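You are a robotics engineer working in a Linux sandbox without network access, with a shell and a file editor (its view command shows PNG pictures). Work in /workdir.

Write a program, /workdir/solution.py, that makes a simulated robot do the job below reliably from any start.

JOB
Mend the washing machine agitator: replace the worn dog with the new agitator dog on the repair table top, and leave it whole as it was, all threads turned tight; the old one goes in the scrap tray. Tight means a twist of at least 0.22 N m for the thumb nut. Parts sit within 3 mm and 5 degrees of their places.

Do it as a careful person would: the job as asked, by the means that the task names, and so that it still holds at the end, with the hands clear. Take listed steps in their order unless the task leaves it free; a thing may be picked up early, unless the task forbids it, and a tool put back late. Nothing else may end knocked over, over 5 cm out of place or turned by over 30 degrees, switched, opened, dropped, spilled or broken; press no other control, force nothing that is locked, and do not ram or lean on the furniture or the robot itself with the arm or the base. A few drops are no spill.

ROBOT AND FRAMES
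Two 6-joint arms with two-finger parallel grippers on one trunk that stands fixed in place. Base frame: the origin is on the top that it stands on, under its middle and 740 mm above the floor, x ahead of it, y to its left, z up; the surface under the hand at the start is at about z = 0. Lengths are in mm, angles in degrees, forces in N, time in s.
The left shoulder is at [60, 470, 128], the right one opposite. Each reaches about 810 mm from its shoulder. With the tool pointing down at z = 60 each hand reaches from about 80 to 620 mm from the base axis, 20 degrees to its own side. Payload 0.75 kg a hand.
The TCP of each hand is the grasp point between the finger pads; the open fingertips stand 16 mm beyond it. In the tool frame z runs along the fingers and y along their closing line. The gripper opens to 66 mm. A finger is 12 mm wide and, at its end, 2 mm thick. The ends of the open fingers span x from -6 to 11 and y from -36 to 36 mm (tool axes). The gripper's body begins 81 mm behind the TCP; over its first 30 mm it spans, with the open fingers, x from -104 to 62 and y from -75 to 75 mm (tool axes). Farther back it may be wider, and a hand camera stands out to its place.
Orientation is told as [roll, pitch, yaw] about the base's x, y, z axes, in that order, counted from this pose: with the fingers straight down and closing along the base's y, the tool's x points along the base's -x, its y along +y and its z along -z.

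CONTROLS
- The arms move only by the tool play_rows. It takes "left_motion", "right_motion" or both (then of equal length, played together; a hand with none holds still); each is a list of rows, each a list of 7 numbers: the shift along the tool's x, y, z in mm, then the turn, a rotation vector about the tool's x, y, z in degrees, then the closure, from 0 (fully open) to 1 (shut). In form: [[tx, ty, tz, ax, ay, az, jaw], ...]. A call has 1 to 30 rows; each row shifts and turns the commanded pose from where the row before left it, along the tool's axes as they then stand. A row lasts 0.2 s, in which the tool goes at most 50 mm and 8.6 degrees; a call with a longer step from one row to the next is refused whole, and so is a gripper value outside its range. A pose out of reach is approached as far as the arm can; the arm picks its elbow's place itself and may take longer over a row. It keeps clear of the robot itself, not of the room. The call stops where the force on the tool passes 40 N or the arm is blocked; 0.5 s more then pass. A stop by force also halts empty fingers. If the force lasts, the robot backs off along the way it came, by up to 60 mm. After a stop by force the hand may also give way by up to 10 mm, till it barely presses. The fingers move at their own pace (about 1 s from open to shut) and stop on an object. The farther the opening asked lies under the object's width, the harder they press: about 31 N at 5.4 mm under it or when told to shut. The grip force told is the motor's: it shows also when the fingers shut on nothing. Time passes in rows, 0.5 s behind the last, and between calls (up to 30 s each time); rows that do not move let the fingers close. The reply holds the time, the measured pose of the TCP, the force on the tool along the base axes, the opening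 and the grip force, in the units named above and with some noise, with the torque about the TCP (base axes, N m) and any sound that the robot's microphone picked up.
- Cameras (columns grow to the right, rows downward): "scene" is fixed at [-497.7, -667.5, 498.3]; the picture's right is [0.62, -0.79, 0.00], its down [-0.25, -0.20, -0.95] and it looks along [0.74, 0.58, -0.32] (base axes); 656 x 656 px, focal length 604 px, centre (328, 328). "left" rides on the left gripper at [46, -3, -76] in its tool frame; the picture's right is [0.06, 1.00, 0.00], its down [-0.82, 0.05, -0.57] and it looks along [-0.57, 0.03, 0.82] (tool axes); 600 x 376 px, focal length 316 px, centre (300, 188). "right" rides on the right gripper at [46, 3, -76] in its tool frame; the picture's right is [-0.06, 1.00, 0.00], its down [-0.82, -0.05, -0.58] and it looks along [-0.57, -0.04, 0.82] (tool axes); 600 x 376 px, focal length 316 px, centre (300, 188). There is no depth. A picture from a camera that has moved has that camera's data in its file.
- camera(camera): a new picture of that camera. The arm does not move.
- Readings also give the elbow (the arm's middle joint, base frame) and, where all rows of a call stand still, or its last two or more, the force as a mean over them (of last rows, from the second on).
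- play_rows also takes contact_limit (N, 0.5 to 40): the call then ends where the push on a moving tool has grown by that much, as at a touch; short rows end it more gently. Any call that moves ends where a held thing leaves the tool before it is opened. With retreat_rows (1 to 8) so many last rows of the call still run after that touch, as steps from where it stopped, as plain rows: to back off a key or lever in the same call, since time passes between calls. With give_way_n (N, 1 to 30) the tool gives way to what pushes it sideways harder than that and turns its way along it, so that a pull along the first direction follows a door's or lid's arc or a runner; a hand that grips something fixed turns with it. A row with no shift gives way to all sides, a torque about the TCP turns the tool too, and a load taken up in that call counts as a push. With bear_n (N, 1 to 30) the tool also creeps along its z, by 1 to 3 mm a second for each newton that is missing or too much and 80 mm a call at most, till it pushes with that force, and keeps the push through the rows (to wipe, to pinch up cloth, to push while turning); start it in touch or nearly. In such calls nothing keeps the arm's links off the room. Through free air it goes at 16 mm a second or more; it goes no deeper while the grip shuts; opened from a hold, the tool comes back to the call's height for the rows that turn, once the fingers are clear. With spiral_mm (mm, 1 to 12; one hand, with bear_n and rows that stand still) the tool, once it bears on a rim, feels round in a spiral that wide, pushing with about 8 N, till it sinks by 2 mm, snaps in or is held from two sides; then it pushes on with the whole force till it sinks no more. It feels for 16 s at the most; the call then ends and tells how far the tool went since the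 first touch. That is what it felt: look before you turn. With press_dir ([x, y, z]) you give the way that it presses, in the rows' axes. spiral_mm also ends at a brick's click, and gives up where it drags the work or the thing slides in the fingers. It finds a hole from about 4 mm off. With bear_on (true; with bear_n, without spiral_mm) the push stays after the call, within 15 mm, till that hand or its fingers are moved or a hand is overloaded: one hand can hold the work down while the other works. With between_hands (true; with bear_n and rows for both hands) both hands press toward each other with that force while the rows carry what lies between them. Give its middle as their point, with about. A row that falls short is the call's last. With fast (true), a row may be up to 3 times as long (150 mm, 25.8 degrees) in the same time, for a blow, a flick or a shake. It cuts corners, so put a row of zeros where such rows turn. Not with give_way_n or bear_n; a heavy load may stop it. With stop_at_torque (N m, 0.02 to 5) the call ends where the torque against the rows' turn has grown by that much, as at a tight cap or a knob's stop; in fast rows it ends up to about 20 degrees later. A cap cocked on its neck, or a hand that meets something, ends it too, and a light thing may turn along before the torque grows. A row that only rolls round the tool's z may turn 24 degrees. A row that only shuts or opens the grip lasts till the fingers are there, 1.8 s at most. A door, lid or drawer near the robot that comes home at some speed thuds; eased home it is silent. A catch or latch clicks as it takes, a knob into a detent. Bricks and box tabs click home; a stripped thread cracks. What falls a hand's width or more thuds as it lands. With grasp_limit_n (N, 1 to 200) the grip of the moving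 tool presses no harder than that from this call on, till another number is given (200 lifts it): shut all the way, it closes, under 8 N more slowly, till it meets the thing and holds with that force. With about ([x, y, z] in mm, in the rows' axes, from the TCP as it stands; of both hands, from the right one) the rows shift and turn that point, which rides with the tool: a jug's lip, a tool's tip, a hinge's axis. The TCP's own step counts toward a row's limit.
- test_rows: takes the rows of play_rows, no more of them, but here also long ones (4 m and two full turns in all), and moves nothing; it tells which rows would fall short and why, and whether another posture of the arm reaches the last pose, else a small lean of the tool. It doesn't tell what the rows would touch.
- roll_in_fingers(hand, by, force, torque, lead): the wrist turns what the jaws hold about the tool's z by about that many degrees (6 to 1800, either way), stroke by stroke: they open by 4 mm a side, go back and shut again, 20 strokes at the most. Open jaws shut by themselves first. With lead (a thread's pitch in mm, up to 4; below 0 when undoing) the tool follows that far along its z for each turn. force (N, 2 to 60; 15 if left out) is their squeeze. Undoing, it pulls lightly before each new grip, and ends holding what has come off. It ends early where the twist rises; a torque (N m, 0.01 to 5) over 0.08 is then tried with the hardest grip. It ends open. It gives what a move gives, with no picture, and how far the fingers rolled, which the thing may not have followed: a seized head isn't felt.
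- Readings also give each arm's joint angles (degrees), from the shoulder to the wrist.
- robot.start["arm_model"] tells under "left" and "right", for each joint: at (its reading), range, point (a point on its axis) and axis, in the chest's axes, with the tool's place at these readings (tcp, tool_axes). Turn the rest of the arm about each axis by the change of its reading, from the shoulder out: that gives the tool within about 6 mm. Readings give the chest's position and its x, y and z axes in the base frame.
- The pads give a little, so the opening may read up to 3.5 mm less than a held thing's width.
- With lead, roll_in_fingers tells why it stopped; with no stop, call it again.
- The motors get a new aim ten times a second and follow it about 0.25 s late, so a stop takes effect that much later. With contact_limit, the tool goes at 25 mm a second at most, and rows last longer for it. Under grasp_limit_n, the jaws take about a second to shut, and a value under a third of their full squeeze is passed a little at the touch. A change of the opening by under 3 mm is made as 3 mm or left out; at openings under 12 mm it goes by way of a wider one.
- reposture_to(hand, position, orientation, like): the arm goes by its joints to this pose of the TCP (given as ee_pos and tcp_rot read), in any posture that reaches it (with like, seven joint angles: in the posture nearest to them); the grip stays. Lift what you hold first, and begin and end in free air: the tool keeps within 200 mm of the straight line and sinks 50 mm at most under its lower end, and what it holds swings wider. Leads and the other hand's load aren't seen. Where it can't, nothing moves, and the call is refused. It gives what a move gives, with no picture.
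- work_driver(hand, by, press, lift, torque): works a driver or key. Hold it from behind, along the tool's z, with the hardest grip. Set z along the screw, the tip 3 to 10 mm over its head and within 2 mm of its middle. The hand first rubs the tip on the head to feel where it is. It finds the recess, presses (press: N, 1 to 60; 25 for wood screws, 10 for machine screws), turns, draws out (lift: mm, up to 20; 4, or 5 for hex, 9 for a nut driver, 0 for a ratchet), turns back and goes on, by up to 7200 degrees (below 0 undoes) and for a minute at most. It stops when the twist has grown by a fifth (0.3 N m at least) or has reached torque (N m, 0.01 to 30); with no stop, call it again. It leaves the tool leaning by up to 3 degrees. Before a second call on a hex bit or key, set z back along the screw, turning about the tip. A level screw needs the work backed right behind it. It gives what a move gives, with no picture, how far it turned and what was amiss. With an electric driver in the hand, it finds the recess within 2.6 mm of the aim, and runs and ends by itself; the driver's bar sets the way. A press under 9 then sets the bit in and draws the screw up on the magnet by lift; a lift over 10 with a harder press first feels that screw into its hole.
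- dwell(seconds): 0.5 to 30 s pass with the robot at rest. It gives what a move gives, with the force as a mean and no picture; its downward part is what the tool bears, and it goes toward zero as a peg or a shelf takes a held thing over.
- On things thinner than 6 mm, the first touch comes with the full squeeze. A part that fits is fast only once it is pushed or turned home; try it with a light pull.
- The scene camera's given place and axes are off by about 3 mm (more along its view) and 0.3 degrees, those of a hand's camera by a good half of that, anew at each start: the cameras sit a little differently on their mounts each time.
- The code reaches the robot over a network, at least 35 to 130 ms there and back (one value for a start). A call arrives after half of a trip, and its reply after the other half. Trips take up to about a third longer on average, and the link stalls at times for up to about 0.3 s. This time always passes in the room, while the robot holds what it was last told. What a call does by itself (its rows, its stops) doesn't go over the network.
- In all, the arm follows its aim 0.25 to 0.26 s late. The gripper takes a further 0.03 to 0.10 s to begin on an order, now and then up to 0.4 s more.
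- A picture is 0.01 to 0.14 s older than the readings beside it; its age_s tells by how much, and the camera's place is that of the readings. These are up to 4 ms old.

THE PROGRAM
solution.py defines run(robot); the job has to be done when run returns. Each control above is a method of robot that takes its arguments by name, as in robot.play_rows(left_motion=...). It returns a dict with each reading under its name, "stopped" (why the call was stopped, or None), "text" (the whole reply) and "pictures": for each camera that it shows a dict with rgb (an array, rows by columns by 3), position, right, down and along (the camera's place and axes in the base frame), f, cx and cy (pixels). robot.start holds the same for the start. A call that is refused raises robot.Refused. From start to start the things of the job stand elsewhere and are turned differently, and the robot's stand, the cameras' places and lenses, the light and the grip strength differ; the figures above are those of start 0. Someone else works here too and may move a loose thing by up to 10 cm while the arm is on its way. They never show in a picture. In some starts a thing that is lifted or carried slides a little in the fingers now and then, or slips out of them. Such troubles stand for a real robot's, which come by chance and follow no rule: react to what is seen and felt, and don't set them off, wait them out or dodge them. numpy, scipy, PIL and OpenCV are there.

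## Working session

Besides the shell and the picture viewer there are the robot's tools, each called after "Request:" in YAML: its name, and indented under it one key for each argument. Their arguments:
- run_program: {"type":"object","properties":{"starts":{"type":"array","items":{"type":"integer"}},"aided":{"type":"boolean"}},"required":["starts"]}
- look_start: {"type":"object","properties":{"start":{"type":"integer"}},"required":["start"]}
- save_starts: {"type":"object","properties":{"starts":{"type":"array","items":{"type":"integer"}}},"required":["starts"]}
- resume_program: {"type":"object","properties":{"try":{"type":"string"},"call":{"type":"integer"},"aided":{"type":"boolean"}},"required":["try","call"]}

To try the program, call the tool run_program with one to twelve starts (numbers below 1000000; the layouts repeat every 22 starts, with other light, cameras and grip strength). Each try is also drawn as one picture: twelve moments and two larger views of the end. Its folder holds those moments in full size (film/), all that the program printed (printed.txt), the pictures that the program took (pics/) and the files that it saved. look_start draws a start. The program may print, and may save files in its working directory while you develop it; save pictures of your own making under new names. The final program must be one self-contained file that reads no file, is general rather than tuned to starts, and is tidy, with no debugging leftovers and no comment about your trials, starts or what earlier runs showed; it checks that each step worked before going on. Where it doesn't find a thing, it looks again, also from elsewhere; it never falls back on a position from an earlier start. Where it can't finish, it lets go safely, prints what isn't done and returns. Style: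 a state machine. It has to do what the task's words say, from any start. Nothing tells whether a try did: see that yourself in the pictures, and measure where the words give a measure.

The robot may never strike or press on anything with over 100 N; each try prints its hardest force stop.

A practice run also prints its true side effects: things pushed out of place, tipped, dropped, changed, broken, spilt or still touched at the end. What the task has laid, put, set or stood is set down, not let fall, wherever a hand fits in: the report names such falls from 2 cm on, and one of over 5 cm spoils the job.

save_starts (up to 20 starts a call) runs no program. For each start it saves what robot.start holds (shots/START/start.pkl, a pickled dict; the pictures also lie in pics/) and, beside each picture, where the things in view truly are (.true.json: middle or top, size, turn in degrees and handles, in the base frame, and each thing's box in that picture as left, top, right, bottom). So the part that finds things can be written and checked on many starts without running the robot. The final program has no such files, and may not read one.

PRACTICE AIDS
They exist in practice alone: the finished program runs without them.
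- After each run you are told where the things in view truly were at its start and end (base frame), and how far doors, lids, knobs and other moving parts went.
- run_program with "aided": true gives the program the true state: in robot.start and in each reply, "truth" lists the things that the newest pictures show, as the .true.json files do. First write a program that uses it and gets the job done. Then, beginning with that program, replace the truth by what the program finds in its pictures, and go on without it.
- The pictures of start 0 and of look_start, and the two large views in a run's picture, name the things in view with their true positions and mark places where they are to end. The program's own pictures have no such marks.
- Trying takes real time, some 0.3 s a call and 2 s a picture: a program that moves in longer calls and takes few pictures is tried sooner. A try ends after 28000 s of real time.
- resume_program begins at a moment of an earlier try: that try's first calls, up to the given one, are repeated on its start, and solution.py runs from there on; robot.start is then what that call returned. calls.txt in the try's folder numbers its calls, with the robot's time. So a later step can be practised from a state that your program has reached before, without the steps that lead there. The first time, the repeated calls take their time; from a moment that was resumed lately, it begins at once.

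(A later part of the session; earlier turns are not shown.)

```bash
cd /workdir && cat src/j_job.py tools/hooks.py tools/dev.py
```

```text
# ---------------------------------------------------------------- the job

class State(enum.Enum):
    SURVEY = 'find the things on the table'
    SLIDE_OUT = 'slide the agitator to where a hand can work on it'
    CUP_OFF = 'take off the cup'
    NUT_OFF = 'unscrew the nut'
    RETAINER_OFF = 'take off the retainer'
    SLEEVE_OFF = 'take off the sleeve'
    DOG_OUT = 'put the worn dog in the scrap tray'
    DOG_IN = 'set in the new dog'
    SLEEVE_ON = 'put on the sleeve'
    RETAINER_ON = 'put on the retainer'
    NUT_ON = 'screw the nut tight'
    CUP_ON = 'press on the cup'
    SLIDE_BACK = 'slide the agitator back'
    DONE = 'take the hands clear'


class Job(Fitter):
    """The state machine. After a mishap the things are found again, and the same state is entered afresh."""

    def __init__(self, robot):
        super().__init__(robot)
        self.worker = self.home = self.workplace = self.berths = None
        room = self.room
        self.machine = {  # state: what it does, and the next state
            State.SURVEY: (self.survey, State.SLIDE_OUT),
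            State.SLIDE_OUT: (self.slide_out, State.CUP_OFF),
            State.CUP_OFF: (lambda: self.take_off(room.cup), State.NUT_OFF),
            State.NUT_OFF: (self.unscrew, State.RETAINER_OFF),
            State.RETAINER_OFF: (lambda: self.take_off(room.retainer), State.SLEEVE_OFF),
            State.SLEEVE_OFF: (lambda: self.take_off(room.sleeve), State.DOG_OUT),
            State.DOG_OUT: (self.scrap_dog, State.DOG_IN),
            State.DOG_IN: (lambda: self.put_on(room.new_dog), State.SLEEVE_ON),
            State.SLEEVE_ON: (lambda: self.put_on(room.sleeve), State.RETAINER_ON),
            State.RETAINER_ON: (lambda: self.put_on(room.retainer), State.NUT_ON),
            State.NUT_ON: (self.screw_on, State.CUP_ON),
            State.CUP_ON: (self.press_on, State.SLIDE_BACK),
            State.SLIDE_BACK: (lambda: self.slide(self.home, 2.5), State.DONE)}

    def run(self):
        state, mishap, mishaps = State.SURVEY, None, collections.Counter()
        while state is not State.DONE:
            action, following = self.machine[state]
            try:
                if mishap:
                    self.recover(mishap)
                action()
                state, mishap = following, None
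            except (Failure, self.arms[0].robot.Refused) as trouble:
                print(f'While trying to {state.value}: {trouble}.')
                mishap = trouble
                mishaps[state] += 1
                if mishaps[state] > 5:
                    break
        self.withdraw()
        undone = [later.value for later in list(State)[list(State).index(state):-1]]
        print('Not done: ' + '; '.join(undone) + '.' if undone else 'The agitator is mended.')

    def withdraw(self):
        for step, arm in itertools.product((self.free, self.rest), self.arms):
            with contextlib.suppress(Failure, arm.robot.Refused):
                step(arm)

    def recover(self, mishap):
        if not self.worker:
            return
        for arm in self.arms:
            self.free(arm)
        thing = mishap.thing if isinstance(mishap, Lost) else self.agitator
        if isinstance(thing, Part) and apart(self.room.place_of(thing), self.agitator.pose) < 45:
            if thing in self.agitator.parts:
                self.agitator.parts.remove(thing)
            thing.pose = None
            if self.gauge(self.locate(self.agitator)[-1], thing) is not None:
                self.agitator.parts.append(thing)
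                return
            thing.pose = self.agitator.pose
        self.locate(thing)

    def survey(self):
        room = self.room
        views = [view for arm in self.arms for view in self.sweep(arm)]
        self.guess(self.agitator, CUP.at(room.cup.seat), views)
        self.calibration.stands.append(self.agitator.pose)
        self.learn(views)
        for view in views:
            view.place()
        self.guess(room.leaflet, LEAFLET, views)
        for arm in self.arms[::-1]:
            views += self.circle_agitator(arm, 4, 320)
        for view in views:
            view.place()
        for thing in (room.leaflet, room.tray, room.new_dog):
            views += self.locate(thing, views)
        room.note_clutter(views)
        self.home = self.agitator.pose
        self.worker, self.workplace, self.berths = room.workplace(self.arms)

    def slide_out(self):
        """The hand that is to work there is calibrated once more, in the postures of that work."""
        arm = self.worker
        self.slide(self.workplace, 5)
        self.calibration.stands.append(upright(*self.agitator.pose[:2, 3]))
        arm.grip(WIDEST)
        self.circle_agitator(arm, 3, 260)
        for roll in (140, 50, -50, -140):
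            self.travel(arm, shift(z=90) @ self.agitator.pose @ self.room.nut.seat @ inv(self.nut_hold(arm, roll).hold))
            self.learn([arm.look()])
        self.home = shift(*offset(self.calibration.stands[0], self.home)[:2]) @ self.home

    def take_off(self, part):
        if part in self.agitator.parts:
            spots = self.berths[part.name][None]
            self.lift(self.approach(part, lambda: self.room.plan([self.worker], part, spots)))
            self.put_aside(self.worker, self.berths[part.name])

    def unscrew(self):
        """Near the thread's end, a light pull after each stroke tells whether the nut has come off."""
        arm, nut = self.worker, self.room.nut
        if nut not in self.agitator.parts:
            return
        self.approach(nut, lambda: self.nut_hold(arm, 150))
        for stroke in range(12):
            self.turn_nut(arm, -150 - arm.joints[5], 0 if stroke else 4)
            if nut.seat[2, 3] > NUT_LOOSE - 1.5:
                height = arm.pose[2, 3]
                arm.go(shift(z=7) @ arm.pose, 2, touching=True)
                if arm.pose[2, 3] > height + 5:
                    self.lift(arm)
                    self.put_aside(arm, self.berths[nut.name])
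                    return
                arm.go(shift(z=height - arm.pose[2, 3]) @ arm.pose, 2, touching=True)
            self.regrip_nut(arm, 150)
        raise Failure('the nut does not come off')

    def find_worn_dog(self):
        """Turns the model of the carrier till the worn dog lies in its first pocket."""
        arm, agitator = self.worker, self.agitator
        self.travel(arm, shift(z=60) @ agitator.pose @ self.room.nut.seat @ inv(self.nut_hold(arm, 0).hold))
        arm.grip(WIDEST)
        view = arm.look()
        agitator.pose = view.search(agitator.shape, agitator.pose, shifts(3, 1.5), 1.5, yaws=np.arange(0, 90, 3))
        colours = [view.colour(WORN_DOG, pose[None], pose)[0] - view.colour(NEW_DOG, pose[None], pose)[0]
                   for pose in agitator.pose @ POCKETS]
        agitator.pose = agitator.pose @ turn(2, 90 * np.argmax(colours))
        if not self.sight(view, agitator, agitator.pose, 6) or self.gauge(view, self.room.worn_dog) is None:
            raise Lost(agitator, 'does not show its worn dog')

    def scrap_dog(self):
        room, dog = self.room, self.room.worn_dog
        if dog in self.agitator.parts:
            self.find_worn_dog()
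        while room.support(dog) is not room.tray:
            arm = self.fetch(dog, room.scrap, room.tray)
            self.travel(arm, shift(z=55) @ room.hover(room.plan([arm], dog, *room.scrap(), room.tray).goal, arm.hold))
            self.inspect(arm, room.tray)
            self.set_down(arm, room.plan([arm], dog, *room.scrap(), room.tray).goal)

    def bring(self, part):
        """Measures the agitator while the hand is empty, then fetches the part."""
        arm = self.worker
        hold = part.holds([180])[0] if isinstance(part, Dog) else self.nut_hold(arm, 0).hold
        tool = self.agitator.pose @ part.seat @ inv(hold)
        self.travel(arm, shift(z=245 - tool[2, 3]) @ tool)
        self.inspect(arm, self.agitator)
        return self.fetch(part, lambda: ((self.agitator.pose @ part.seat)[None], 0), self.agitator)

    def check_seat(self, arm, part, within):
        height = self.gauge(self.inspect(arm, self.agitator), part)
        if height is None or abs(height) > within:
            raise Lost(part, 'is not on its seat')

    def put_on(self, part):
        if part not in self.agitator.parts:
            arm = self.bring(part)
            self.insert(arm, part, 3)
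            self.release(arm)
            self.check_seat(arm, part, 3)

    def screw_on(self):
        """When the nut is down the twist rises; the hand then bears on it, so that the base stays, and turns on."""
        arm, nut = self.worker, self.room.nut
        if nut in self.agitator.parts:
            self.approach(nut, lambda: self.nut_hold(arm, 0))
        else:
            nut.seat = shift(z=NUT_LOOSE)
            nut.seat = shift(z=NUT_LOOSE + self.insert(self.bring(nut), nut, 9))
        for _ in range(16):
            stopped = self.turn_nut(arm, 125 - arm.joints[5], 1.2, step=12, stop_at_torque=0.15)
            if stopped and nut.seat[2, 3] < NUT_DOWN + 2:
                self.turn_nut(arm, 35, 4, step=2.5)
                if arm.torque > 0.3:
                    self.release(arm)
                    self.check_seat(arm, nut, 2)
                    return
            self.regrip_nut(arm, -160)
        raise Failure('the nut does not get tight')

    def press_on(self):
        cup = self.room.cup
        if cup in self.agitator.parts:
            arm = self.approach(cup, lambda: self.room.hauling(self.arms, self.agitator.pose))
        else:
            arm = self.bring(cup)
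            self.insert(arm, cup, 9)
        if self.press_cup(arm) > 2:
            raise Lost(cup, 'does not snap home')
        self.release(arm)
        self.check_seat(arm, cup, 3)


def run(robot):
    Job(robot).run()
import pickle, time, os, traceback, sys
np.set_printoptions(precision=2, suppress=True, linewidth=200)
_S = dict(calls=0, t=0., truth={}, pics=0, depth=0, t0=time.time(), views=[], fit=None)
_out = open('out.txt', 'w'); os.makedirs('fits', exist_ok=True)
NAMES = {'agitator': 'agitator base', 'new dog': 'agitator dog', 'cup': 'softener cup', 'nut': 'thumb nut', 'retainer': 'retainer plate', 'sleeve': 'auger sleeve', 'scrap tray': 'scrap tray', 'leaflet': 'leaflet'}
def log(*a): print(f"[{_S['calls']} t{_S['t']:.0f} r{time.time()-_S['t0']:.0f}]" + ' ' * _S['depth'], *a, file=_out, flush=True)
def P(p): return 'None' if p is None else f"({p[0,3]:.1f},{p[1,3]:.1f},{p[2,3]:.1f}|{yaw_of(p):.1f},{min(tilt_of(p),180-tilt_of(p)):.1f})"
def true_of(name):
    for k, o in _S['truth'].items():
        if 'centre' in o and (k == NAMES.get(name) or (name == 'worn dog' and 'worn' in k)): return f"T({o['centre'][0]:.0f},{o['centre'][1]:.0f},{o['foot_top_z'][0]:.0f}|{o['yaw']:.0f},{o['tilt']})"
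    return ''
class Proxy:
    def __init__(s, r): s.r, s.start, s.Refused = r, r.start, r.Refused
    def __getattr__(s, n):
        def f(**k):
            r = getattr(s.r, n)(**k); _S['calls'] += 1; _S['t'] = r.get('t', _S['t'])
            if n == 'camera': _S['truth'] = {o['name']: o for o in r.get('truth') or []}; _S['pic'] = r['pictures'][k['camera']]
            for line in r['text'].split('\n'):
                if 'heard' in line or 'stopped' in line or 'reach' in line: log('>>', line[:200])
            return r
        return f
def wrap(cls, name, after=None):
    f = getattr(cls, name)
    def g(self, *a, **k):
        d = ' '.join(getattr(x, 'name', None) or getattr(x, 'side', None) or (P(x) if np.shape(x) == (4, 4) else f'{x:.1f}' if isinstance(x, (int, float)) else '') for x in a if not isinstance(x, (list, tuple)))
        if not after: log(name, d)
        _S['depth'] += 1
        try: r = f(self, *a, **k)
        finally: _S['depth'] -= 1
        if after: log(name, d, '->', after(self, r, *a))
        return r
    setattr(cls, name, g)
def overlay(tag):
    if not _S['fit']: return ''
    v, shape, fit, blockers = _S['fit']; _S['fit'] = None; n = f"{v.number:03d}_{tag.replace(' ', '')}"
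    im = cv2.resize(v.rgb, None, fx=2, fy=2, interpolation=cv2.INTER_CUBIC)
    if fit.pose is not None:
        for p in v.pixels(v.edges(shape, fit.pose, blockers)[0], fit.pose): cv2.circle(im, tuple(int(x) for x in np.round(((p + .5) * 2 - .5) * 16)), 12, (255, 0, 255), -1, cv2.LINE_AA, 4)
    im = np.ascontiguousarray(im[::-1, ::-1, ::-1]); cv2.putText(im, n, (6, 30), 0, 1, (0, 255, 0), 2); cv2.imwrite(f'fits/{n}.jpg', im)
    return f'#{v.number} e{fit.edges:.2f} c{fit.colour:.2f} all{_S.pop("all", "")}'
_refine = View.refine
def refine(self, shape, pose, expected, slack, blockers=(), *a, **k):
    fit = _refine(self, shape, pose, expected, slack, blockers, *a, **k); b = _S['fit']
    _S.setdefault('all', []).append(round(float(fit.edges), 2))
    if not b or b[0] is not self or fit.edges + fit.colour / 4 > b[2].edges + b[2].colour / 4: _S['fit'] = (self, shape, fit, blockers)
    return fit
View.refine = refine
_look = Arm.look
def look(self):
    v = _look(self); v.number = len(_S['views']); pic = dict(_S['pic']); pic['rgb'] = cv2.imencode('.png', pic['rgb'])[1]
    _S['views'].append(dict(side=self.side, pic=pic, gap=self.gap, errors=self.errors.copy(), mount=self.mount, wood=self.wood, truth=_S['truth'], load=self.load and self.load.name, hold=self.hold, call=_S['calls'],
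                            things={t.name: t.pose for t in JOB.room.standing()}, parts={p.name: p.seat for p in JOB.agitator.parts}))
    return v
Arm.look = look
wrap(Scout, 'sight', lambda s, r, v, t, *a: f"{r} {P(t.pose)} {true_of(t.name)} {overlay(t.name)}")
wrap(Scout, 'gauge', lambda s, r, v, t: f"{r if r is None else round(r, 2)} seat {t.seat[2,3]:.1f} {true_of(t.name)} {overlay('gauge' + t.name)}")
_behold = Scout.behold
def behold(self, arm):
    before = arm.hold
    try: _behold(self, arm)
    finally: log('behold', arm.load.name, 'change', offset(arm.hold, before), 'hold', arm.hold[:3, 3], P(arm.pose @ arm.hold), true_of(arm.load.name), overlay('held' + arm.load.name))
Scout.behold = behold
wrap(Calibration, 'add', lambda s, r, v: f"{r} {v.arm.side} {P(s.stands[-1])} {true_of('agitator')} {overlay('cal')} " + (str(v.arm.errors) if r else ''))
wrap(Scout, 'fly', lambda s, r, a, g: f"miss {offset(a.pose, g)[:3]} q {a.joints.round()}")
wrap(Arm, 'lower', lambda s, r, *a: f"{r:.1f} at {P(s.pose)} F {s.lift}")
wrap(Arm, 'settle', lambda s, r, g, *a: f"{offset(s.pose, g)}")
wrap(Arm, 'grip', lambda s, r, *a: f"{s.gap} {P(s.pose)}")
wrap(Fitter, 'turn_nut', lambda s, r, a, *k: f"{r} j6 {a.joints[5]:.0f} tq {a.torque} F {a.lift} {P(a.pose)} seat {s.room.nut.seat[2,3]:.1f}")
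wrap(Fitter, 'press_cup', lambda s, r, a: f"{r:.1f} F {a.lift}")
wrap(Room, 'workplace', lambda s, r, *a: f"{r[0].side} {P(r[1])} " + ' '.join(k + P(v) for k, v in r[2].items()))
for _n in ('survey', 'slide_out', 'take_off', 'unscrew', 'scrap_dog', 'put_on', 'screw_on', 'press_on', 'recover', 'withdraw'): wrap(Job, _n)
for _n in ('slide', 'insert', 'set_down', 'approach', 'lift', 'release'): wrap(Fitter, _n)
wrap(Scout, 'locate')
_print = print
def print(*a, **k):
    if 'file' not in k: log('!!', *a)
    _print(*a, **k)
def run(robot):
    global JOB
    try:
        JOB = Job(Proxy(robot)); JOB.run()
    except Exception: log(traceback.format_exc()); _print(traceback.format_exc()[-600:])
    finally: log('end'); pickle.dump(_S['views'], open('views.pkl', 'wb'))
import glob, pickle, json, os
for _f in sorted(glob.glob('/workdir/src/[a-z]_*.py')): exec(compile(open(_f).read(), _f, 'exec'))
np.set_printoptions(precision=2, suppress=True, linewidth=170)
def write(path, im): cv2.imwrite(path, np.ascontiguousarray(im[..., ::-1]))
def grid(ims, cols):
    ims = list(ims); h = max(i.shape[0] for i in ims); w = max(i.shape[1] for i in ims)
    ims = [np.pad(i, ((0, h-i.shape[0]), (0, w-i.shape[1]), (0, 0))) for i in ims]
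    while len(ims) % cols: ims.append(ims[0]*0)
    return np.vstack([np.hstack(ims[i:i+cols]) for i in range(0, len(ims), cols)])
def dots(rgb, items, sc=3, box=None, text='', gamma=1., size=14):
    im = cv2.resize((255*(rgb/255.)**gamma).astype('uint8'), None, fx=sc, fy=sc, interpolation=cv2.INTER_CUBIC)
    for uv, col in items:
        for p in uv:
            if np.abs(p).max() < 3000: cv2.circle(im, tuple(int(v) for v in np.round(((p+0.5)*sc-0.5)*16)), size, col, -1, cv2.LINE_AA, 4)
    if box is not None:
        b = np.clip(np.array(box)*sc, 0, None).astype(int); im = im[b[1]:b[3], b[0]:b[2]]
    if rgb.shape[0] == 376: im = im[::-1, ::-1]
    im = np.ascontiguousarray(im); cv2.putText(im, text, (4, 16), 0, 0.5, (255, 0, 255), 1)
    return im
def oldlog(run):
    D = pickle.load(open(f'/workdir/runs/{run}/log.pkl', 'rb')); out = []
    if isinstance(D, list): return [dict(l, run=run) for l in D if l['cam'] != 'scene']
    last = None
    for l in D['log']:
        if l['kind'] != 'pic': last = l['r']; continue
        r = l.get('r') if l.get('r') and l['side']+'_ee_pos' in l['r'] else last
        side = l['side']; a = r[side+'_tcp_rot']
        T = shift(*r[side+'_ee_pos'])@turn(2, a[2])@turn(1, a[1])@turn(0, a[0])@DOWN
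        pic = l.get('pic') or l['r']['pictures'][side]
        if pic['rgb'].shape[0] != 376: continue
        out.append(dict(side=side, tag=l.get('tag', ''), q=posture(inv(shift(60, 470 if side == 'left' else -470, 128))@T), gap=r[side+'_finger_gap'], pic=pic, truth=l.get('truth') or l['r'].get('truth'), run=run))
    return out
```

```bash
cd /workdir && ls runs/024_start10 runs/024_start10/fits | head -200; cut -c1-200 runs/024_start10/out.txt | grep -v " fly " | head -120
```

```text
runs/024_start10:
calls.txt
film
film.png
fits
out.txt
pics
printed.txt
solution.py
views.pkl

runs/024_start10/fits:
000_cal.jpg
001_cal.jpg
002_cal.jpg
003_cal.jpg
004_cal.jpg
005_cal.jpg
009_cal.jpg
012_cal.jpg
013_cal.jpg
014_cal.jpg
015_cal.jpg
016_cal.jpg
018_cal.jpg
019_cal.jpg
020_cal.jpg
021_leaflet.jpg
022_scraptray.jpg
023_newdog.jpg
024_newdog.jpg
037_cal.jpg
038_cal.jpg
039_cal.jpg
040_cal.jpg
041_cal.jpg
042_cal.jpg
046_cal.jpg
049_cal.jpg
050_cal.jpg
051_cal.jpg
052_cal.jpg
053_cal.jpg
055_cal.jpg
056_cal.jpg
057_cal.jpg
058_leaflet.jpg
059_scraptray.jpg
060_newdog.jpg
061_newdog.jpg
074_cal.jpg
075_cal.jpg
076_cal.jpg
077_cal.jpg
078_cal.jpg
079_cal.jpg
083_cal.jpg
086_cal.jpg
087_cal.jpg
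088_cal.jpg
089_cal.jpg
090_cal.jpg
092_cal.jpg
093_cal.jpg
094_cal.jpg
095_leaflet.jpg
096_scraptray.jpg
097_scraptray.jpg
098_newdog.jpg
099_newdog.jpg
112_cal.jpg
113_cal.jpg
114_cal.jpg
115_cal.jpg
116_cal.jpg
117_cal.jpg
121_cal.jpg
124_cal.jpg
125_cal.jpg
126_cal.jpg
127_cal.jpg
128_cal.jpg
130_cal.jpg
131_cal.jpg
132_cal.jpg
133_leaflet.jpg
134_scraptray.jpg
135_scraptray.jpg
136_newdog.jpg
137_newdog.jpg
150_cal.jpg
151_cal.jpg
152_cal.jpg
153_cal.jpg
154_cal.jpg
155_cal.jpg
159_cal.jpg
162_cal.jpg
163_cal.jpg
164_cal.jpg
165_cal.jpg
166_cal.jpg
168_cal.jpg
169_cal.jpg
170_cal.jpg
171_leaflet.jpg
172_scraptray.jpg
173_newdog.jpg
174_newdog.jpg
187_cal.jpg
188_cal.jpg
189_cal.jpg
190_cal.jpg
191_cal.jpg
192_cal.jpg
196_cal.jpg
199_cal.jpg
200_cal.jpg
201_cal.jpg
202_cal.jpg
203_cal.jpg
206_cal.jpg
207_cal.jpg
208_cal.jpg
209_leaflet.jpg
210_scraptray.jpg
211_newdog.jpg
212_cal.jpg
213_cal.jpg
214_cal.jpg
219_agitator.jpg
220_agitator.jpg
221_heldcup.jpg
222_heldcup.jpg
223_cup.jpg
224_agitator.jpg
225_agitator.jpg
226_agitator.jpg
226_gaugenut.jpg
227_agitator.jpg
227_gaugenut.jpg
228_agitator.jpg
228_gaugenut.jpg
229_agitator.jpg
229_gaugenut.jpg
230_agitator.jpg
230_gaugenut.jpg
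231_agitator.jpg
231_gaugenut.jpg
232_agitator.jpg
232_gaugenut.jpg
233_heldnut.jpg
234_heldnut.jpg
235_nut.jpg
236_agitator.jpg
237_agitator.jpg
238_heldretainer.jpg
239_heldretainer.jpg
240_retainer.jpg
241_agitator.jpg
242_agitator.jpg
243_heldsleeve.jpg
244_heldsleeve.jpg
245_sleeve.jpg
246_agitator.jpg
246_gaugeworndog.jpg
247_agitator.jpg
248_agitator.jpg
249_heldworndog.jpg
250_scraptray.jpg
251_heldworndog.jpg
252_worndog.jpg
253_agitator.jpg
254_newdog.jpg
255_newdog.jpg
256_agitator.jpg
257_newdog.jpg
258_newdog.jpg
259_agitator.jpg
260_newdog.jpg
261_newdog.jpg
262_agitator.jpg
263_newdog.jpg
264_newdog.jpg
265_agitator.jpg
266_newdog.jpg
267_newdog.jpg
268_agitator.jpg
269_newdog.jpg
[0 t0 r0] survey 
[27 t48 r58]  add  -> True left (211.9,218.8,0.0|-0.0,0.0) T(204,224,0|-54,0) #4 e0.74 c0.81 all[0.74, 0.74] [ 0.   -0.06 -0.08  1.15 -1.16 -0.03 -0.   -0.    0.74 -0.02  0.01 -0.  ]
[27 t48 r59]  add  -> True left (208.4,226.1,0.0|-0.0,0.0) T(204,224,0|-54,0) #5 e0.77 c0.76 all[0.77, 0.77] [-0.   -0.03 -0.05  1.22 -1.24  2.83  1.28 -0.63  0.56  0.03  0.    0.02]
[27 t48 r59]  add  -> True left (210.1,225.9,0.0|-0.0,0.0) T(204,224,0|-54,0) #3 e0.72 c0.82 all[0.72, 0.72] [-0.    0.06 -0.14  1.28 -1.42  3.09  1.79 -0.72  0.48  0.06 -0.11  0.02]
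[27 t48 r60]  add  -> True left (211.6,225.2,0.0|-0.0,0.0) T(204,224,0|-54,0) #0 e0.72 c0.67 all[0.72, 0.72] [-0.    0.35 -0.27  1.29 -1.53  3.08  2.2  -0.68 -0.25  0.02 -0.14  0.02]
[27 t48 r60]  add  -> True left (212.0,225.1,0.0|-0.0,0.0) T(204,224,0|-54,0) #2 e0.70 c0.83 all[0.6, 0.7] [-0.    0.38 -0.3   1.32 -1.55  3.08  2.37 -0.7  -0.29  0.01 -0.18  0.02]
[27 t48 r61]  add  -> True right (212.7,226.1,0.0|-0.0,0.0) T(204,224,0|-54,0) #9 e0.72 c0.37 all[0.63, 0.72] [-0.6   0.02  0.3   1.48  1.31  1.2   0.24 -0.12 -0.21 -0.03 -0.    0.01]
[27 t48 r61]  add  -> True left (212.6,226.3,0.0|-0.0,0.0) T(204,224,0|-54,0) #1 e0.74 c0.82 all[0.74, 0.74] [ 0.2   0.32 -0.31  1.34 -1.48  3.2   2.52 -0.59 -0.02  0.01 -0.19  0.02]
[27 t48 r61]  add  -> False right (212.6,226.3,0.0|-0.0,0.0) T(204,224,0|-54,0)  
[27 t48 r61]  add  -> False right (212.6,226.3,0.0|-0.0,0.0) T(204,224,0|-54,0)  
[27 t48 r61]  add  -> False right (212.6,226.3,0.0|-0.0,0.0) T(204,224,0|-54,0)  
[27 t48 r61]  add  -> False right (212.6,226.3,0.0|-0.0,0.0) T(204,224,0|-54,0)  
[27 t48 r61]  add  -> False right (212.6,226.3,0.0|-0.0,0.0) T(204,224,0|-54,0)  
[27 t48 r61]  add  -> False right (212.6,226.3,0.0|-0.0,0.0) T(204,224,0|-54,0)  
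[27 t48 r61]  add  -> False right (212.6,226.3,0.0|-0.0,0.0) T(204,224,0|-54,0)  
[27 t48 r61]  add  -> False right (212.6,226.3,0.0|-0.0,0.0) T(204,224,0|-54,0)  
[27 t48 r61]  add  -> False right (212.6,226.3,0.0|-0.0,0.0) T(204,224,0|-54,0)  
[27 t48 r61]  add  -> False right (212.6,226.3,0.0|-0.0,0.0) T(204,224,0|-54,0)  
[30 t63 r76]  add  -> True right (209.3,223.8,0.0|-0.0,0.0) T(204,224,0|-54,0) #12 e0.78 c0.67 all[0.78, 0.42] [-1.56 -0.68  0.53  1.52  1.63  0.05  0.34  0.38 -0.01 -0.04  0.09  0.  ]
[32 t70 r84]  add  -> True right (210.7,225.0,0.0|-0.0,0.0) T(204,224,0|-54,0) #13 e0.74 c0.57 all[0.74, 0.74] [-1.8  -0.34  0.14  1.64  1.75 -0.13  1.52 -0.22  0.05  0.02  0.09 -0.  ]
[34 t73 r88]  add  -> True right (209.8,224.3,0.0|-0.0,0.0) T(204,224,0|-54,0) #14 e0.66 c0.35 all[0.66, 0.66] [-1.58 -0.44  0.35  1.44  1.68  0.    1.82  0.08 -1.   -0.06  0.09 -0.  ]
[36 t76 r92]  add  -> True right (210.9,225.2,0.0|-0.0,0.0) T(204,224,0|-54,0) #15 e0.71 c0.53 all[0.71, 0.71] [-1.59 -0.27  0.03  1.39  1.75  0.03  1.69  0.16 -0.43 -0.08  0.06  0.  ]
[39 t83 r100]  add  -> True left (209.6,225.6,0.0|-0.0,0.0) T(204,224,0|-54,0) #16 e0.70 c0.74 all[0.7, 0.7] [-0.38  0.22 -0.21  1.33 -1.51  3.95  2.66  0.3   0.09 -0.01 -0.21  0.02]
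[41 t90 r106]  add  -> False left (209.6,225.6,0.0|-0.0,0.0) T(204,224,0|-54,0)  
[41 t90 r107]  add  -> False left (209.6,225.6,0.0|-0.0,0.0) T(204,224,0|-54,0)  
[44 t101 r118]  add  -> True left (210.1,225.5,0.0|-0.0,0.0) T(204,224,0|-54,0) #18 e0.98 c0.93 all[0.98, 0.98] [-0.36  0.24 -0.11  1.35 -1.64  4.08  2.53  0.56 -0.59  0.01 -0.2   0.02]
[47 t112 r130]  add  -> True left (210.2,225.4,0.0|-0.0,0.0) T(204,224,0|-54,0) #19 e0.80 c0.83 all[0.8, 0.8] [-0.28  0.24  0.01  1.3  -1.76  4.33  2.5   0.84 -1.16  0.01 -0.19  0.02]
[50 t120 r140]  add  -> True left (210.2,225.4,0.0|-0.0,0.0) T(204,224,0|-54,0) #20 e0.75 c0.69 all[0.75, 0.75] [-0.28  0.24  0.03  1.3  -1.78  4.33  2.53  0.88 -1.24  0.02 -0.19  0.02]
[50 t120 r140]  locate leaflet
[52 t125 r146]   sight  leaflet (500.0,-20.0,0.0|-90.0,0.0) 117.0 -> True (505.6,-19.6,3.1|-88.3,0.0) T(498,-25,0|-88,0) #21 e0.62 c0.68 all[0.62]
[52 t125 r146]  locate scrap tray
[54 t130 r153]   sight  scrap tray (297.5,536.2,0.0|90.0,0.0) 44.5 -> True (285.3,532.2,-5.6|89.3,0.0) T(279,531,0|-90,0) #22 e0.52 c0.80 all[0.52]
[54 t130 r153]  locate new dog
[57 t138 r164]   sight  new dog (180.0,-48.0,0.0|-0.0,0.0) 18.0 -> False None T(171,-53,0|-124,0) #23 e0.95 c0.02 all[0.66, 0.66, 0.95, 0.95]
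[59 t146 r173]   sight  new dog (180.0,-48.0,0.0|-0.0,0.0) 18.0 -> False None T(171,-53,0|-124,0) #24 e0.88 c-0.21 all[0.66, 0.68, 0.88, 0.86]
[90 t252 r308] !! While trying to find the things on the table: the new dog cannot be found.
[90 t252 r308] recover 
[90 t252 r308] survey 
[116 t301 r384]  add  -> True left (210.1,225.6,0.0|-0.0,0.0) T(204,224,0|-54,0) #41 e0.74 c0.79 all[0.74, 0.74] [-0.28  0.24  0.03  1.3  -1.78  4.33  2.55  0.89 -1.24  0.02 -0.19  0.02]
[116 t301 r385]  add  -> True left (209.9,225.5,0.0|-0.0,0.0) T(204,224,0|-54,0) #42 e0.77 c0.73 all[0.77, 0.77] [-0.29  0.24  0.04  1.3  -1.78  4.33  2.56  0.9  -1.29  0.02 -0.2   0.02]
[116 t301 r385]  add  -> True left (209.9,225.5,0.0|-0.0,0.0) T(204,224,0|-54,0) #40 e0.73 c0.88 all[0.73, 0.73] [-0.29  0.21  0.07  1.3  -1.81  4.33  2.61  0.87 -1.29  0.02 -0.21  0.02]
[116 t301 r386]  add  -> True left (209.9,225.5,0.0|-0.0,0.0) T(204,224,0|-54,0) #37 e0.72 c0.71 all[0.72, 0.72] [-0.29  0.23  0.05  1.31 -1.79  4.33  2.62  0.88 -1.22  0.02 -0.22  0.02]
[116 t301 r386]  add  -> True left (210.0,225.4,0.0|-0.0,0.0) T(204,224,0|-54,0) #39 e0.71 c0.80 all[0.56, 0.71] [-0.29  0.22  0.06  1.31 -1.8   4.32  2.68  0.88 -1.23  0.02 -0.23  0.02]
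[116 t301 r387]  add  -> True left (210.0,225.4,0.0|-0.0,0.0) T(204,224,0|-54,0) #38 e0.75 c0.82 all[0.75, 0.75] [-0.3   0.21  0.07  1.31 -1.8   4.32  2.69  0.89 -1.29  0.02 -0.23  0.02]
[116 t301 r387]  add  -> True right (209.5,225.0,0.0|-0.0,0.0) T(204,224,0|-54,0) #46 e0.71 c0.38 all[0.64, 0.71] [-1.51 -0.27  0.06  1.42  1.74 -0.02  1.57  0.11 -0.59 -0.08  0.06 -0.  ]
[116 t301 r387]  add  -> False right (209.5,225.0,0.0|-0.0,0.0) T(204,224,0|-54,0)  
[116 t301 r387]  add  -> False right (209.5,225.0,0.0|-0.0,0.0) T(204,224,0|-54,0)  
[116 t301 r387]  add  -> False right (209.5,225.0,0.0|-0.0,0.0) T(204,224,0|-54,0)  
[116 t301 r387]  add  -> False right (209.5,225.0,0.0|-0.0,0.0) T(204,224,0|-54,0)  
[116 t301 r387]  add  -> False right (209.5,225.0,0.0|-0.0,0.0) T(204,224,0|-54,0)  
[116 t301 r387]  add  -> False right (209.5,225.0,0.0|-0.0,0.0) T(204,224,0|-54,0)  
[116 t301 r387]  add  -> False right (209.5,225.0,0.0|-0.0,0.0) T(204,224,0|-54,0)  
[116 t301 r387]  add  -> False right (209.5,225.0,0.0|-0.0,0.0) T(204,224,0|-54,0)  
[116 t301 r387]  add  -> False right (209.5,225.0,0.0|-0.0,0.0) T(204,224,0|-54,0)  
[116 t301 r387]  add  -> False right (209.5,225.0,0.0|-0.0,0.0) T(204,224,0|-54,0)  
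[119 t315 r408]  add  -> True right (209.6,225.1,0.0|-0.0,0.0) T(204,224,0|-54,0) #49 e0.79 c0.68 all[0.79, 0.79] [-1.54 -0.31  0.09  1.46  1.74  0.    1.6   0.29 -0.54 -0.05  0.09 -0.  ]
[121 t322 r419]  add  -> True right (209.7,225.2,0.0|-0.0,0.0) T(204,224,0|-54,0) #50 e0.74 c0.57 all[0.74, 0.74] [-1.59 -0.31  0.07  1.49  1.75 -0.03  1.77  0.08 -0.4  -0.05  0.07 -0.  ]
[123 t325 r424]  add  -> True right (209.4,225.1,0.0|-0.0,0.0) T(204,224,0|-54,0) #51 e0.64 c0.35 all[0.64, 0.64] [-1.51 -0.34  0.14  1.41  1.71  0.01  1.9   0.17 -0.77 -0.07  0.07  0.  ]
[125 t328 r429]  add  -> True right (210.0,225.4,0.0|-0.0,0.0) T(204,224,0|-54,0) #52 e0.73 c0.55 all[0.73, 0.73] [-1.53 -0.29  0.04  1.4   1.74  0.03  1.86  0.16 -0.49 -0.09  0.06  0.  ]
[128 t335 r441]  add  -> True left (209.9,225.4,0.0|-0.0,0.0) T(204,224,0|-54,0) #53 e0.71 c0.74 all[0.71, 0.71] [-0.33  0.17  0.16  1.31 -1.85  4.31  2.72  0.86 -1.47  0.02 -0.24  0.02]
[130 t342 r451]  add  -> False left (209.9,225.4,0.0|-0.0,0.0) T(204,224,0|-54,0)  
[130 t342 r451]  add  -> False left (209.9,225.4,0.0|-0.0,0.0) T(204,224,0|-54,0)  
[133 t353 r468]  add  -> True left (209.9,225.4,0.0|-0.0,0.0) T(204,224,0|-54,0) #55 e0.98 c0.93 all[0.98, 0.98] [-0.34  0.16  0.17  1.32 -1.86  4.33  2.69  0.89 -1.53  0.03 -0.23  0.02]
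[136 t364 r484]  add  -> True left (209.9,225.4,0.0|-0.0,0.0) T(204,224,0|-54,0) #56 e0.80 c0.82 all[0.8, 0.8] [-0.33  0.17  0.18  1.31 -1.87  4.36  2.67  0.92 -1.6   0.03 -0.22  0.02]
[139 t372 r497]  add  -> True left (209.8,225.4,0.0|-0.0,0.0) T(204,224,0|-54,0) #57 e0.74 c0.70 all[0.74, 0.74] [-0.34  0.17  0.16  1.31 -1.85  4.32  2.67  0.89 -1.5   0.03 -0.22  0.02]
[139 t372 r497]  locate leaflet
[141 t377 r505]   sight  leaflet (500.0,-20.0,0.0|-90.0,0.0) 117.0 -> True (505.1,-19.9,2.8|-88.4,0.0) T(498,-25,0|-88,0) #58 e0.54 c0.68 all[0.54]
[141 t377 r505]  locate scrap tray
[143 t381 r513]   sight  scrap tray (297.5,552.5,0.0|90.0,0.0) 44.5 -> True (284.5,531.8,-5.6|89.4,0.0) T(279,531,0|-90,0) #59 e0.50 c0.76 all[0.5]
[143 t381 r513]  locate new dog
[146 t390 r527]   sight  new dog (180.0,-48.0,0.0|-0.0,0.0) 18.0 -> False None T(171,-53,0|-124,0) #60 e0.81 c0.07 all[0.6, 0.62, 0.81, 0.81]
[148 t398 r538]   sight  new dog (180.0,-48.0,0.0|-0.0,0.0) 18.0 -> False None T(171,-53,0|-124,0) #61 e0.83 c-0.29 all[0.53, 0.6, 0.83, 0.82]
[179 t499 r705] !! While trying to find the things on the table: the new dog cannot be found.
[179 t499 r705] recover 
[179 t499 r705] survey 
[205 t549 r790]  add  -> True left (209.8,225.5,0.0|-0.0,0.0) T(204,224,0|-54,0) #78 e0.74 c0.81 all[0.74, 0.74] [-0.33  0.17  0.15  1.31 -1.85  4.32  2.67  0.9  -1.49  0.03 -0.23  0.02]
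[205 t549 r791]  add  -> True left (210.1,225.0,0.0|-0.0,0.0) T(204,224,0|-54,0) #79 e0.78 c0.72 all[0.78, 0.78] [-0.34  0.17  0.14  1.31 -1.83  4.32  2.68  0.91 -1.46  0.03 -0.23  0.02]
[205 t549 r792]  add  -> True left (210.0,225.2,0.0|-0.0,0.0) T(204,224,0|-54,0) #77 e0.73 c0.87 all[0.73, 0.73] [-0.33  0.17  0.15  1.31 -1.84  4.32  2.68  0.9  -1.45  0.03 -0.24  0.02]
[205 t549 r792]  add  -> True left (209.9,225.2,0.0|-0.0,0.0) T(204,224,0|-54,0) #74 e0.74 c0.70 all[0.58, 0.74] [-0.34  0.17  0.15  1.31 -1.84  4.33  2.71  0.88 -1.45  0.03 -0.25  0.02]
[205 t549 r793]  add  -> True left (209.9,225.2,0.0|-0.0,0.0) T(204,224,0|-54,0) #76 e0.71 c0.79 all[0.56, 0.71] [-0.34  0.17  0.16  1.31 -1.84  4.32  2.74  0.88 -1.46  0.03 -0.25  0.02]
[205 t549 r793]  add  -> True left (209.9,225.2,0.0|-0.0,0.0) T(204,224,0|-54,0) #75 e0.74 c0.81 all[0.64, 0.74] [-0.35  0.16  0.16  1.31 -1.85  4.32  2.76  0.88 -1.51  0.03 -0.25  0.02]
[205 t549 r794]  add  -> True right (209.7,224.9,0.0|-0.0,0.0) T(204,224,0|-54,0) #83 e0.72 c0.38 all[0.64, 0.72] [-1.5  -0.29  0.06  1.42  1.73  0.01  1.79  0.14 -0.6  -0.09  0.06  0.  ]
[205 t549 r794]  add  -> False right (209.7,224.9,0.0|-0.0,0.0) T(204,224,0|-54,0)  
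[205 t549 r794]  add  -> False right (209.7,224.9,0.0|-0.0,0.0) T(204,224,0|-54,0)  
[205 t549 r794]  add  -> False right (209.7,224.9,0.0|-0.0,0.0) T(204,224,0|-54,0)  
[205 t549 r794]  add  -> False right (209.7,224.9,0.0|-0.0,0.0) T(204,224,0|-54,0)  
[205 t549 r794]  add  -> False right (209.7,224.9,0.0|-0.0,0.0) T(204,224,0|-54,0)  
[205 t549 r794]  add  -> False right (209.7,224.9,0.0|-0.0,0.0) T(204,224,0|-54,0)  
[205 t549 r794]  add  -> False right (209.7,224.9,0.0|-0.0,0.0) T(204,224,0|-54,0)  
[205 t549 r794]  add  -> False right (209.7,224.9,0.0|-0.0,0.0) T(204,224,0|-54,0)  
[205 t549 r794]  add  -> False right (209.7,224.9,0.0|-0.0,0.0) T(204,224,0|-54,0)  
[205 t549 r794]  add  -> False right (209.7,224.9,0.0|-0.0,0.0) T(204,224,0|-54,0)  
[208 t564 r817]  add  -> True right (209.8,225.1,0.0|-0.0,0.0) T(204,224,0|-54,0) #86 e0.80 c0.67 all[0.8, 0.8] [-1.52 -0.3   0.08  1.44  1.72  0.02  1.74  0.27 -0.61 -0.07  0.07  0.  ]
[210 t571 r829]  add  -> True right (209.9,225.3,0.0|-0.0,0.0) T(204,224,0|-54,0) #87 e0.75 c0.56 all[0.75, 0.75] [-1.57 -0.24 -0.02  1.46  1.78 -0.01  1.96  0.07 -0.45 -0.08  0.06 -0.  ]
[212 t574 r835]  add  -> True right (209.8,225.3,0.0|-0.0,0.0) T(204,224,0|-54,0) #88 e0.64 c0.36 all[0.64, 0.64] [-1.52 -0.26  0.03  1.41  1.74  0.02  2.05  0.12 -0.72 -0.09  0.06  0.  ]
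[214 t577 r840]  add  -> True right (210.1,225.4,0.0|-0.0,0.0) T(204,224,0|-54,0) #89 e0.70 c0.55 all[0.7, 0.7] [-1.54 -0.23 -0.04  1.41  1.76  0.02  2.03  0.1  -0.5  -0.1   0.05  0.  ]
[217 t584 r853]  add  -> True left (210.1,225.5,0.0|-0.0,0.0) T(204,224,0|-54,0) #90 e0.73 c0.71 all[0.73, 0.73] [-0.29  0.16  0.16  1.32 -1.84  4.33  2.75  0.86 -1.44  0.03 -0.25  0.02]
[219 t591 r863]  add  -> False left (210.1,225.5,0.0|-0.0,0.0) T(204,224,0|-54,0)  
[219 t591 r863]  add  -> False left (210.1,225.5,0.0|-0.0,0.0) T(204,224,0|-54,0)  
[222 t602 r879]  add  -> True left (210.2,225.5,0.0|-0.0,0.0) T(204,224,0|-54,0) #92 e0.99 c0.93 all[0.99, 0.99] [-0.3   0.15  0.18  1.32 -1.86  4.33  2.72  0.88 -1.53  0.03 -0.25  0.02]
[225 t612 r895]  add  -> True left (210.1,225.5,0.0|-0.0,0.0) T(204,224,0|-54,0) #93 e0.79 c0.85 all[0.79, 0.79] [-0.29  0.15  0.18  1.31 -1.85  4.36  2.72  0.9  -1.53  0.03 -0.24  0.02]
[228 t620 r908]  add  -> True left (210.0,225.5,0.0|-0.0,0.0) T(204,224,0|-54,0) #94 e0.78 c0.67 all[0.78, 0.78] [-0.29  0.15  0.18  1.31 -1.85  4.36  2.72  0.91 -1.54  0.03 -0.24  0.02]
[228 t620 r908]  locate leaflet
[230 t625 r916]   sight  leaflet (500.0,-20.0,0.0|-90.0,0.0) 117.0 -> True (505.4,-19.5,3.1|-88.4,0.0) T(498,-25,0|-88,0) #95 e0.48 c0.68 all[0.48]
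[230 t625 r916]  locate scrap tray
[232 t630 r924]   sight  scrap tray (297.5,552.5,0.0|90.0,0.0) 44.5 -> False (284.5,531.8,-5.6|89.4,0.0) T(279,531,0|-90,0) #96 e0.32 c0.75 all[0.32]
[234 t637 r935]   sight  scrap tray (297.5,552.5,0.0|90.0,0.0) 44.5 -> True (287.9,533.0,2.8|89.6,0.0) T(279,531,0|-90,0) #97 e0.59 c0.76 all[0.59]
[234 t637 r935]  locate new dog
[237 t649 r954]   sight  new dog (180.0,-48.0,0.0|-0.0,0.0) 18.0 -> False None T(171,-53,0|-124,0) #98 e0.89 c0.11 all[0.68, 0.68, 0.88, 0.89]
[239 t656 r966]   sight  new dog (180.0,-48.0,0.0|-0.0,0.0) 18.0 -> False None T(171,-53,0|-124,0) #99 e0.84 c-0.24 all[0.51, 0.63, 0.83, 0.84]
[271 t768 r1147] !! While trying to find the things on the table: the new dog cannot be found.
[271 t768 r1147] recover 
[271 t768 r1147] survey 
[297 t817 r1216]  add  -> True left (209.8,225.7,0.0|-0.0,0.0) T(204,224,0|-54,0) #116 e0.74 c0.80 all[0.74, 0.74] [-0.29  0.15  0.18  1.31 -1.85  4.36  2.71  0.91 -1.54  0.03 -0.24  0.02]
[297 t817 r1217]  add  -> True left (209.8,225.6,0.0|-0.0,0.0) T(204,224,0|-54,0) #117 e0.78 c0.71 all[0.78, 0.78] [-0.3   0.15  0.18  1.31 -1.85  4.36  2.72  0.92 -1.53  0.04 -0.24  0.02]
[297 t817 r1217]  add  -> True left (209.8,225.6,0.0|-0.0,0.0) T(204,224,0|-54,0) #115 e0.73 c0.89 all[0.73, 0.73] [-0.3   0.14  0.19  1.31 -1.86  4.35  2.73  0.91 -1.53  0.03 -0.25  0.02]
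[297 t817 r1218]  add  -> True left (209.8,225.6,0.0|-0.0,0.0) T(204,224,0|-54,0) #112 e0.70 c0.70 all[0.7, 0.7] [-0.3   0.15  0.18  1.31 -1.85  4.36  2.74  0.91 -1.52  0.03 -0.25  0.02]
[297 t817 r1219]  add  -> True left (209.8,225.5,0.0|-0.0,0.0) T(204,224,0|-54,0) #114 e0.72 c0.81 all[0.52, 0.72] [-0.3   0.14  0.19  1.31 -1.86  4.35  2.76  0.91 -1.53  0.03 -0.25  0.02]
[297 t817 r1219]  add  -> True left (209.8,225.5,0.0|-0.0,0.0) T(204,224,0|-54,0) #113 e0.74 c0.82 all[0.74, 0.74] [-0.31  0.14  0.2   1.31 -1.86  4.35  2.77  0.91 -1.56  0.03 -0.25  0.02]
[297 t817 r1220]  add  -> True right (209.6,225.3,0.0|-0.0,0.0) T(204,224,0|-54,0) #121 e0.71 c0.38 all[0.65, 0.71] [-1.52 -0.22 -0.04  1.42  1.77 -0.01  1.98  0.04 -0.64 -0.1   0.06 -0.  ]
```

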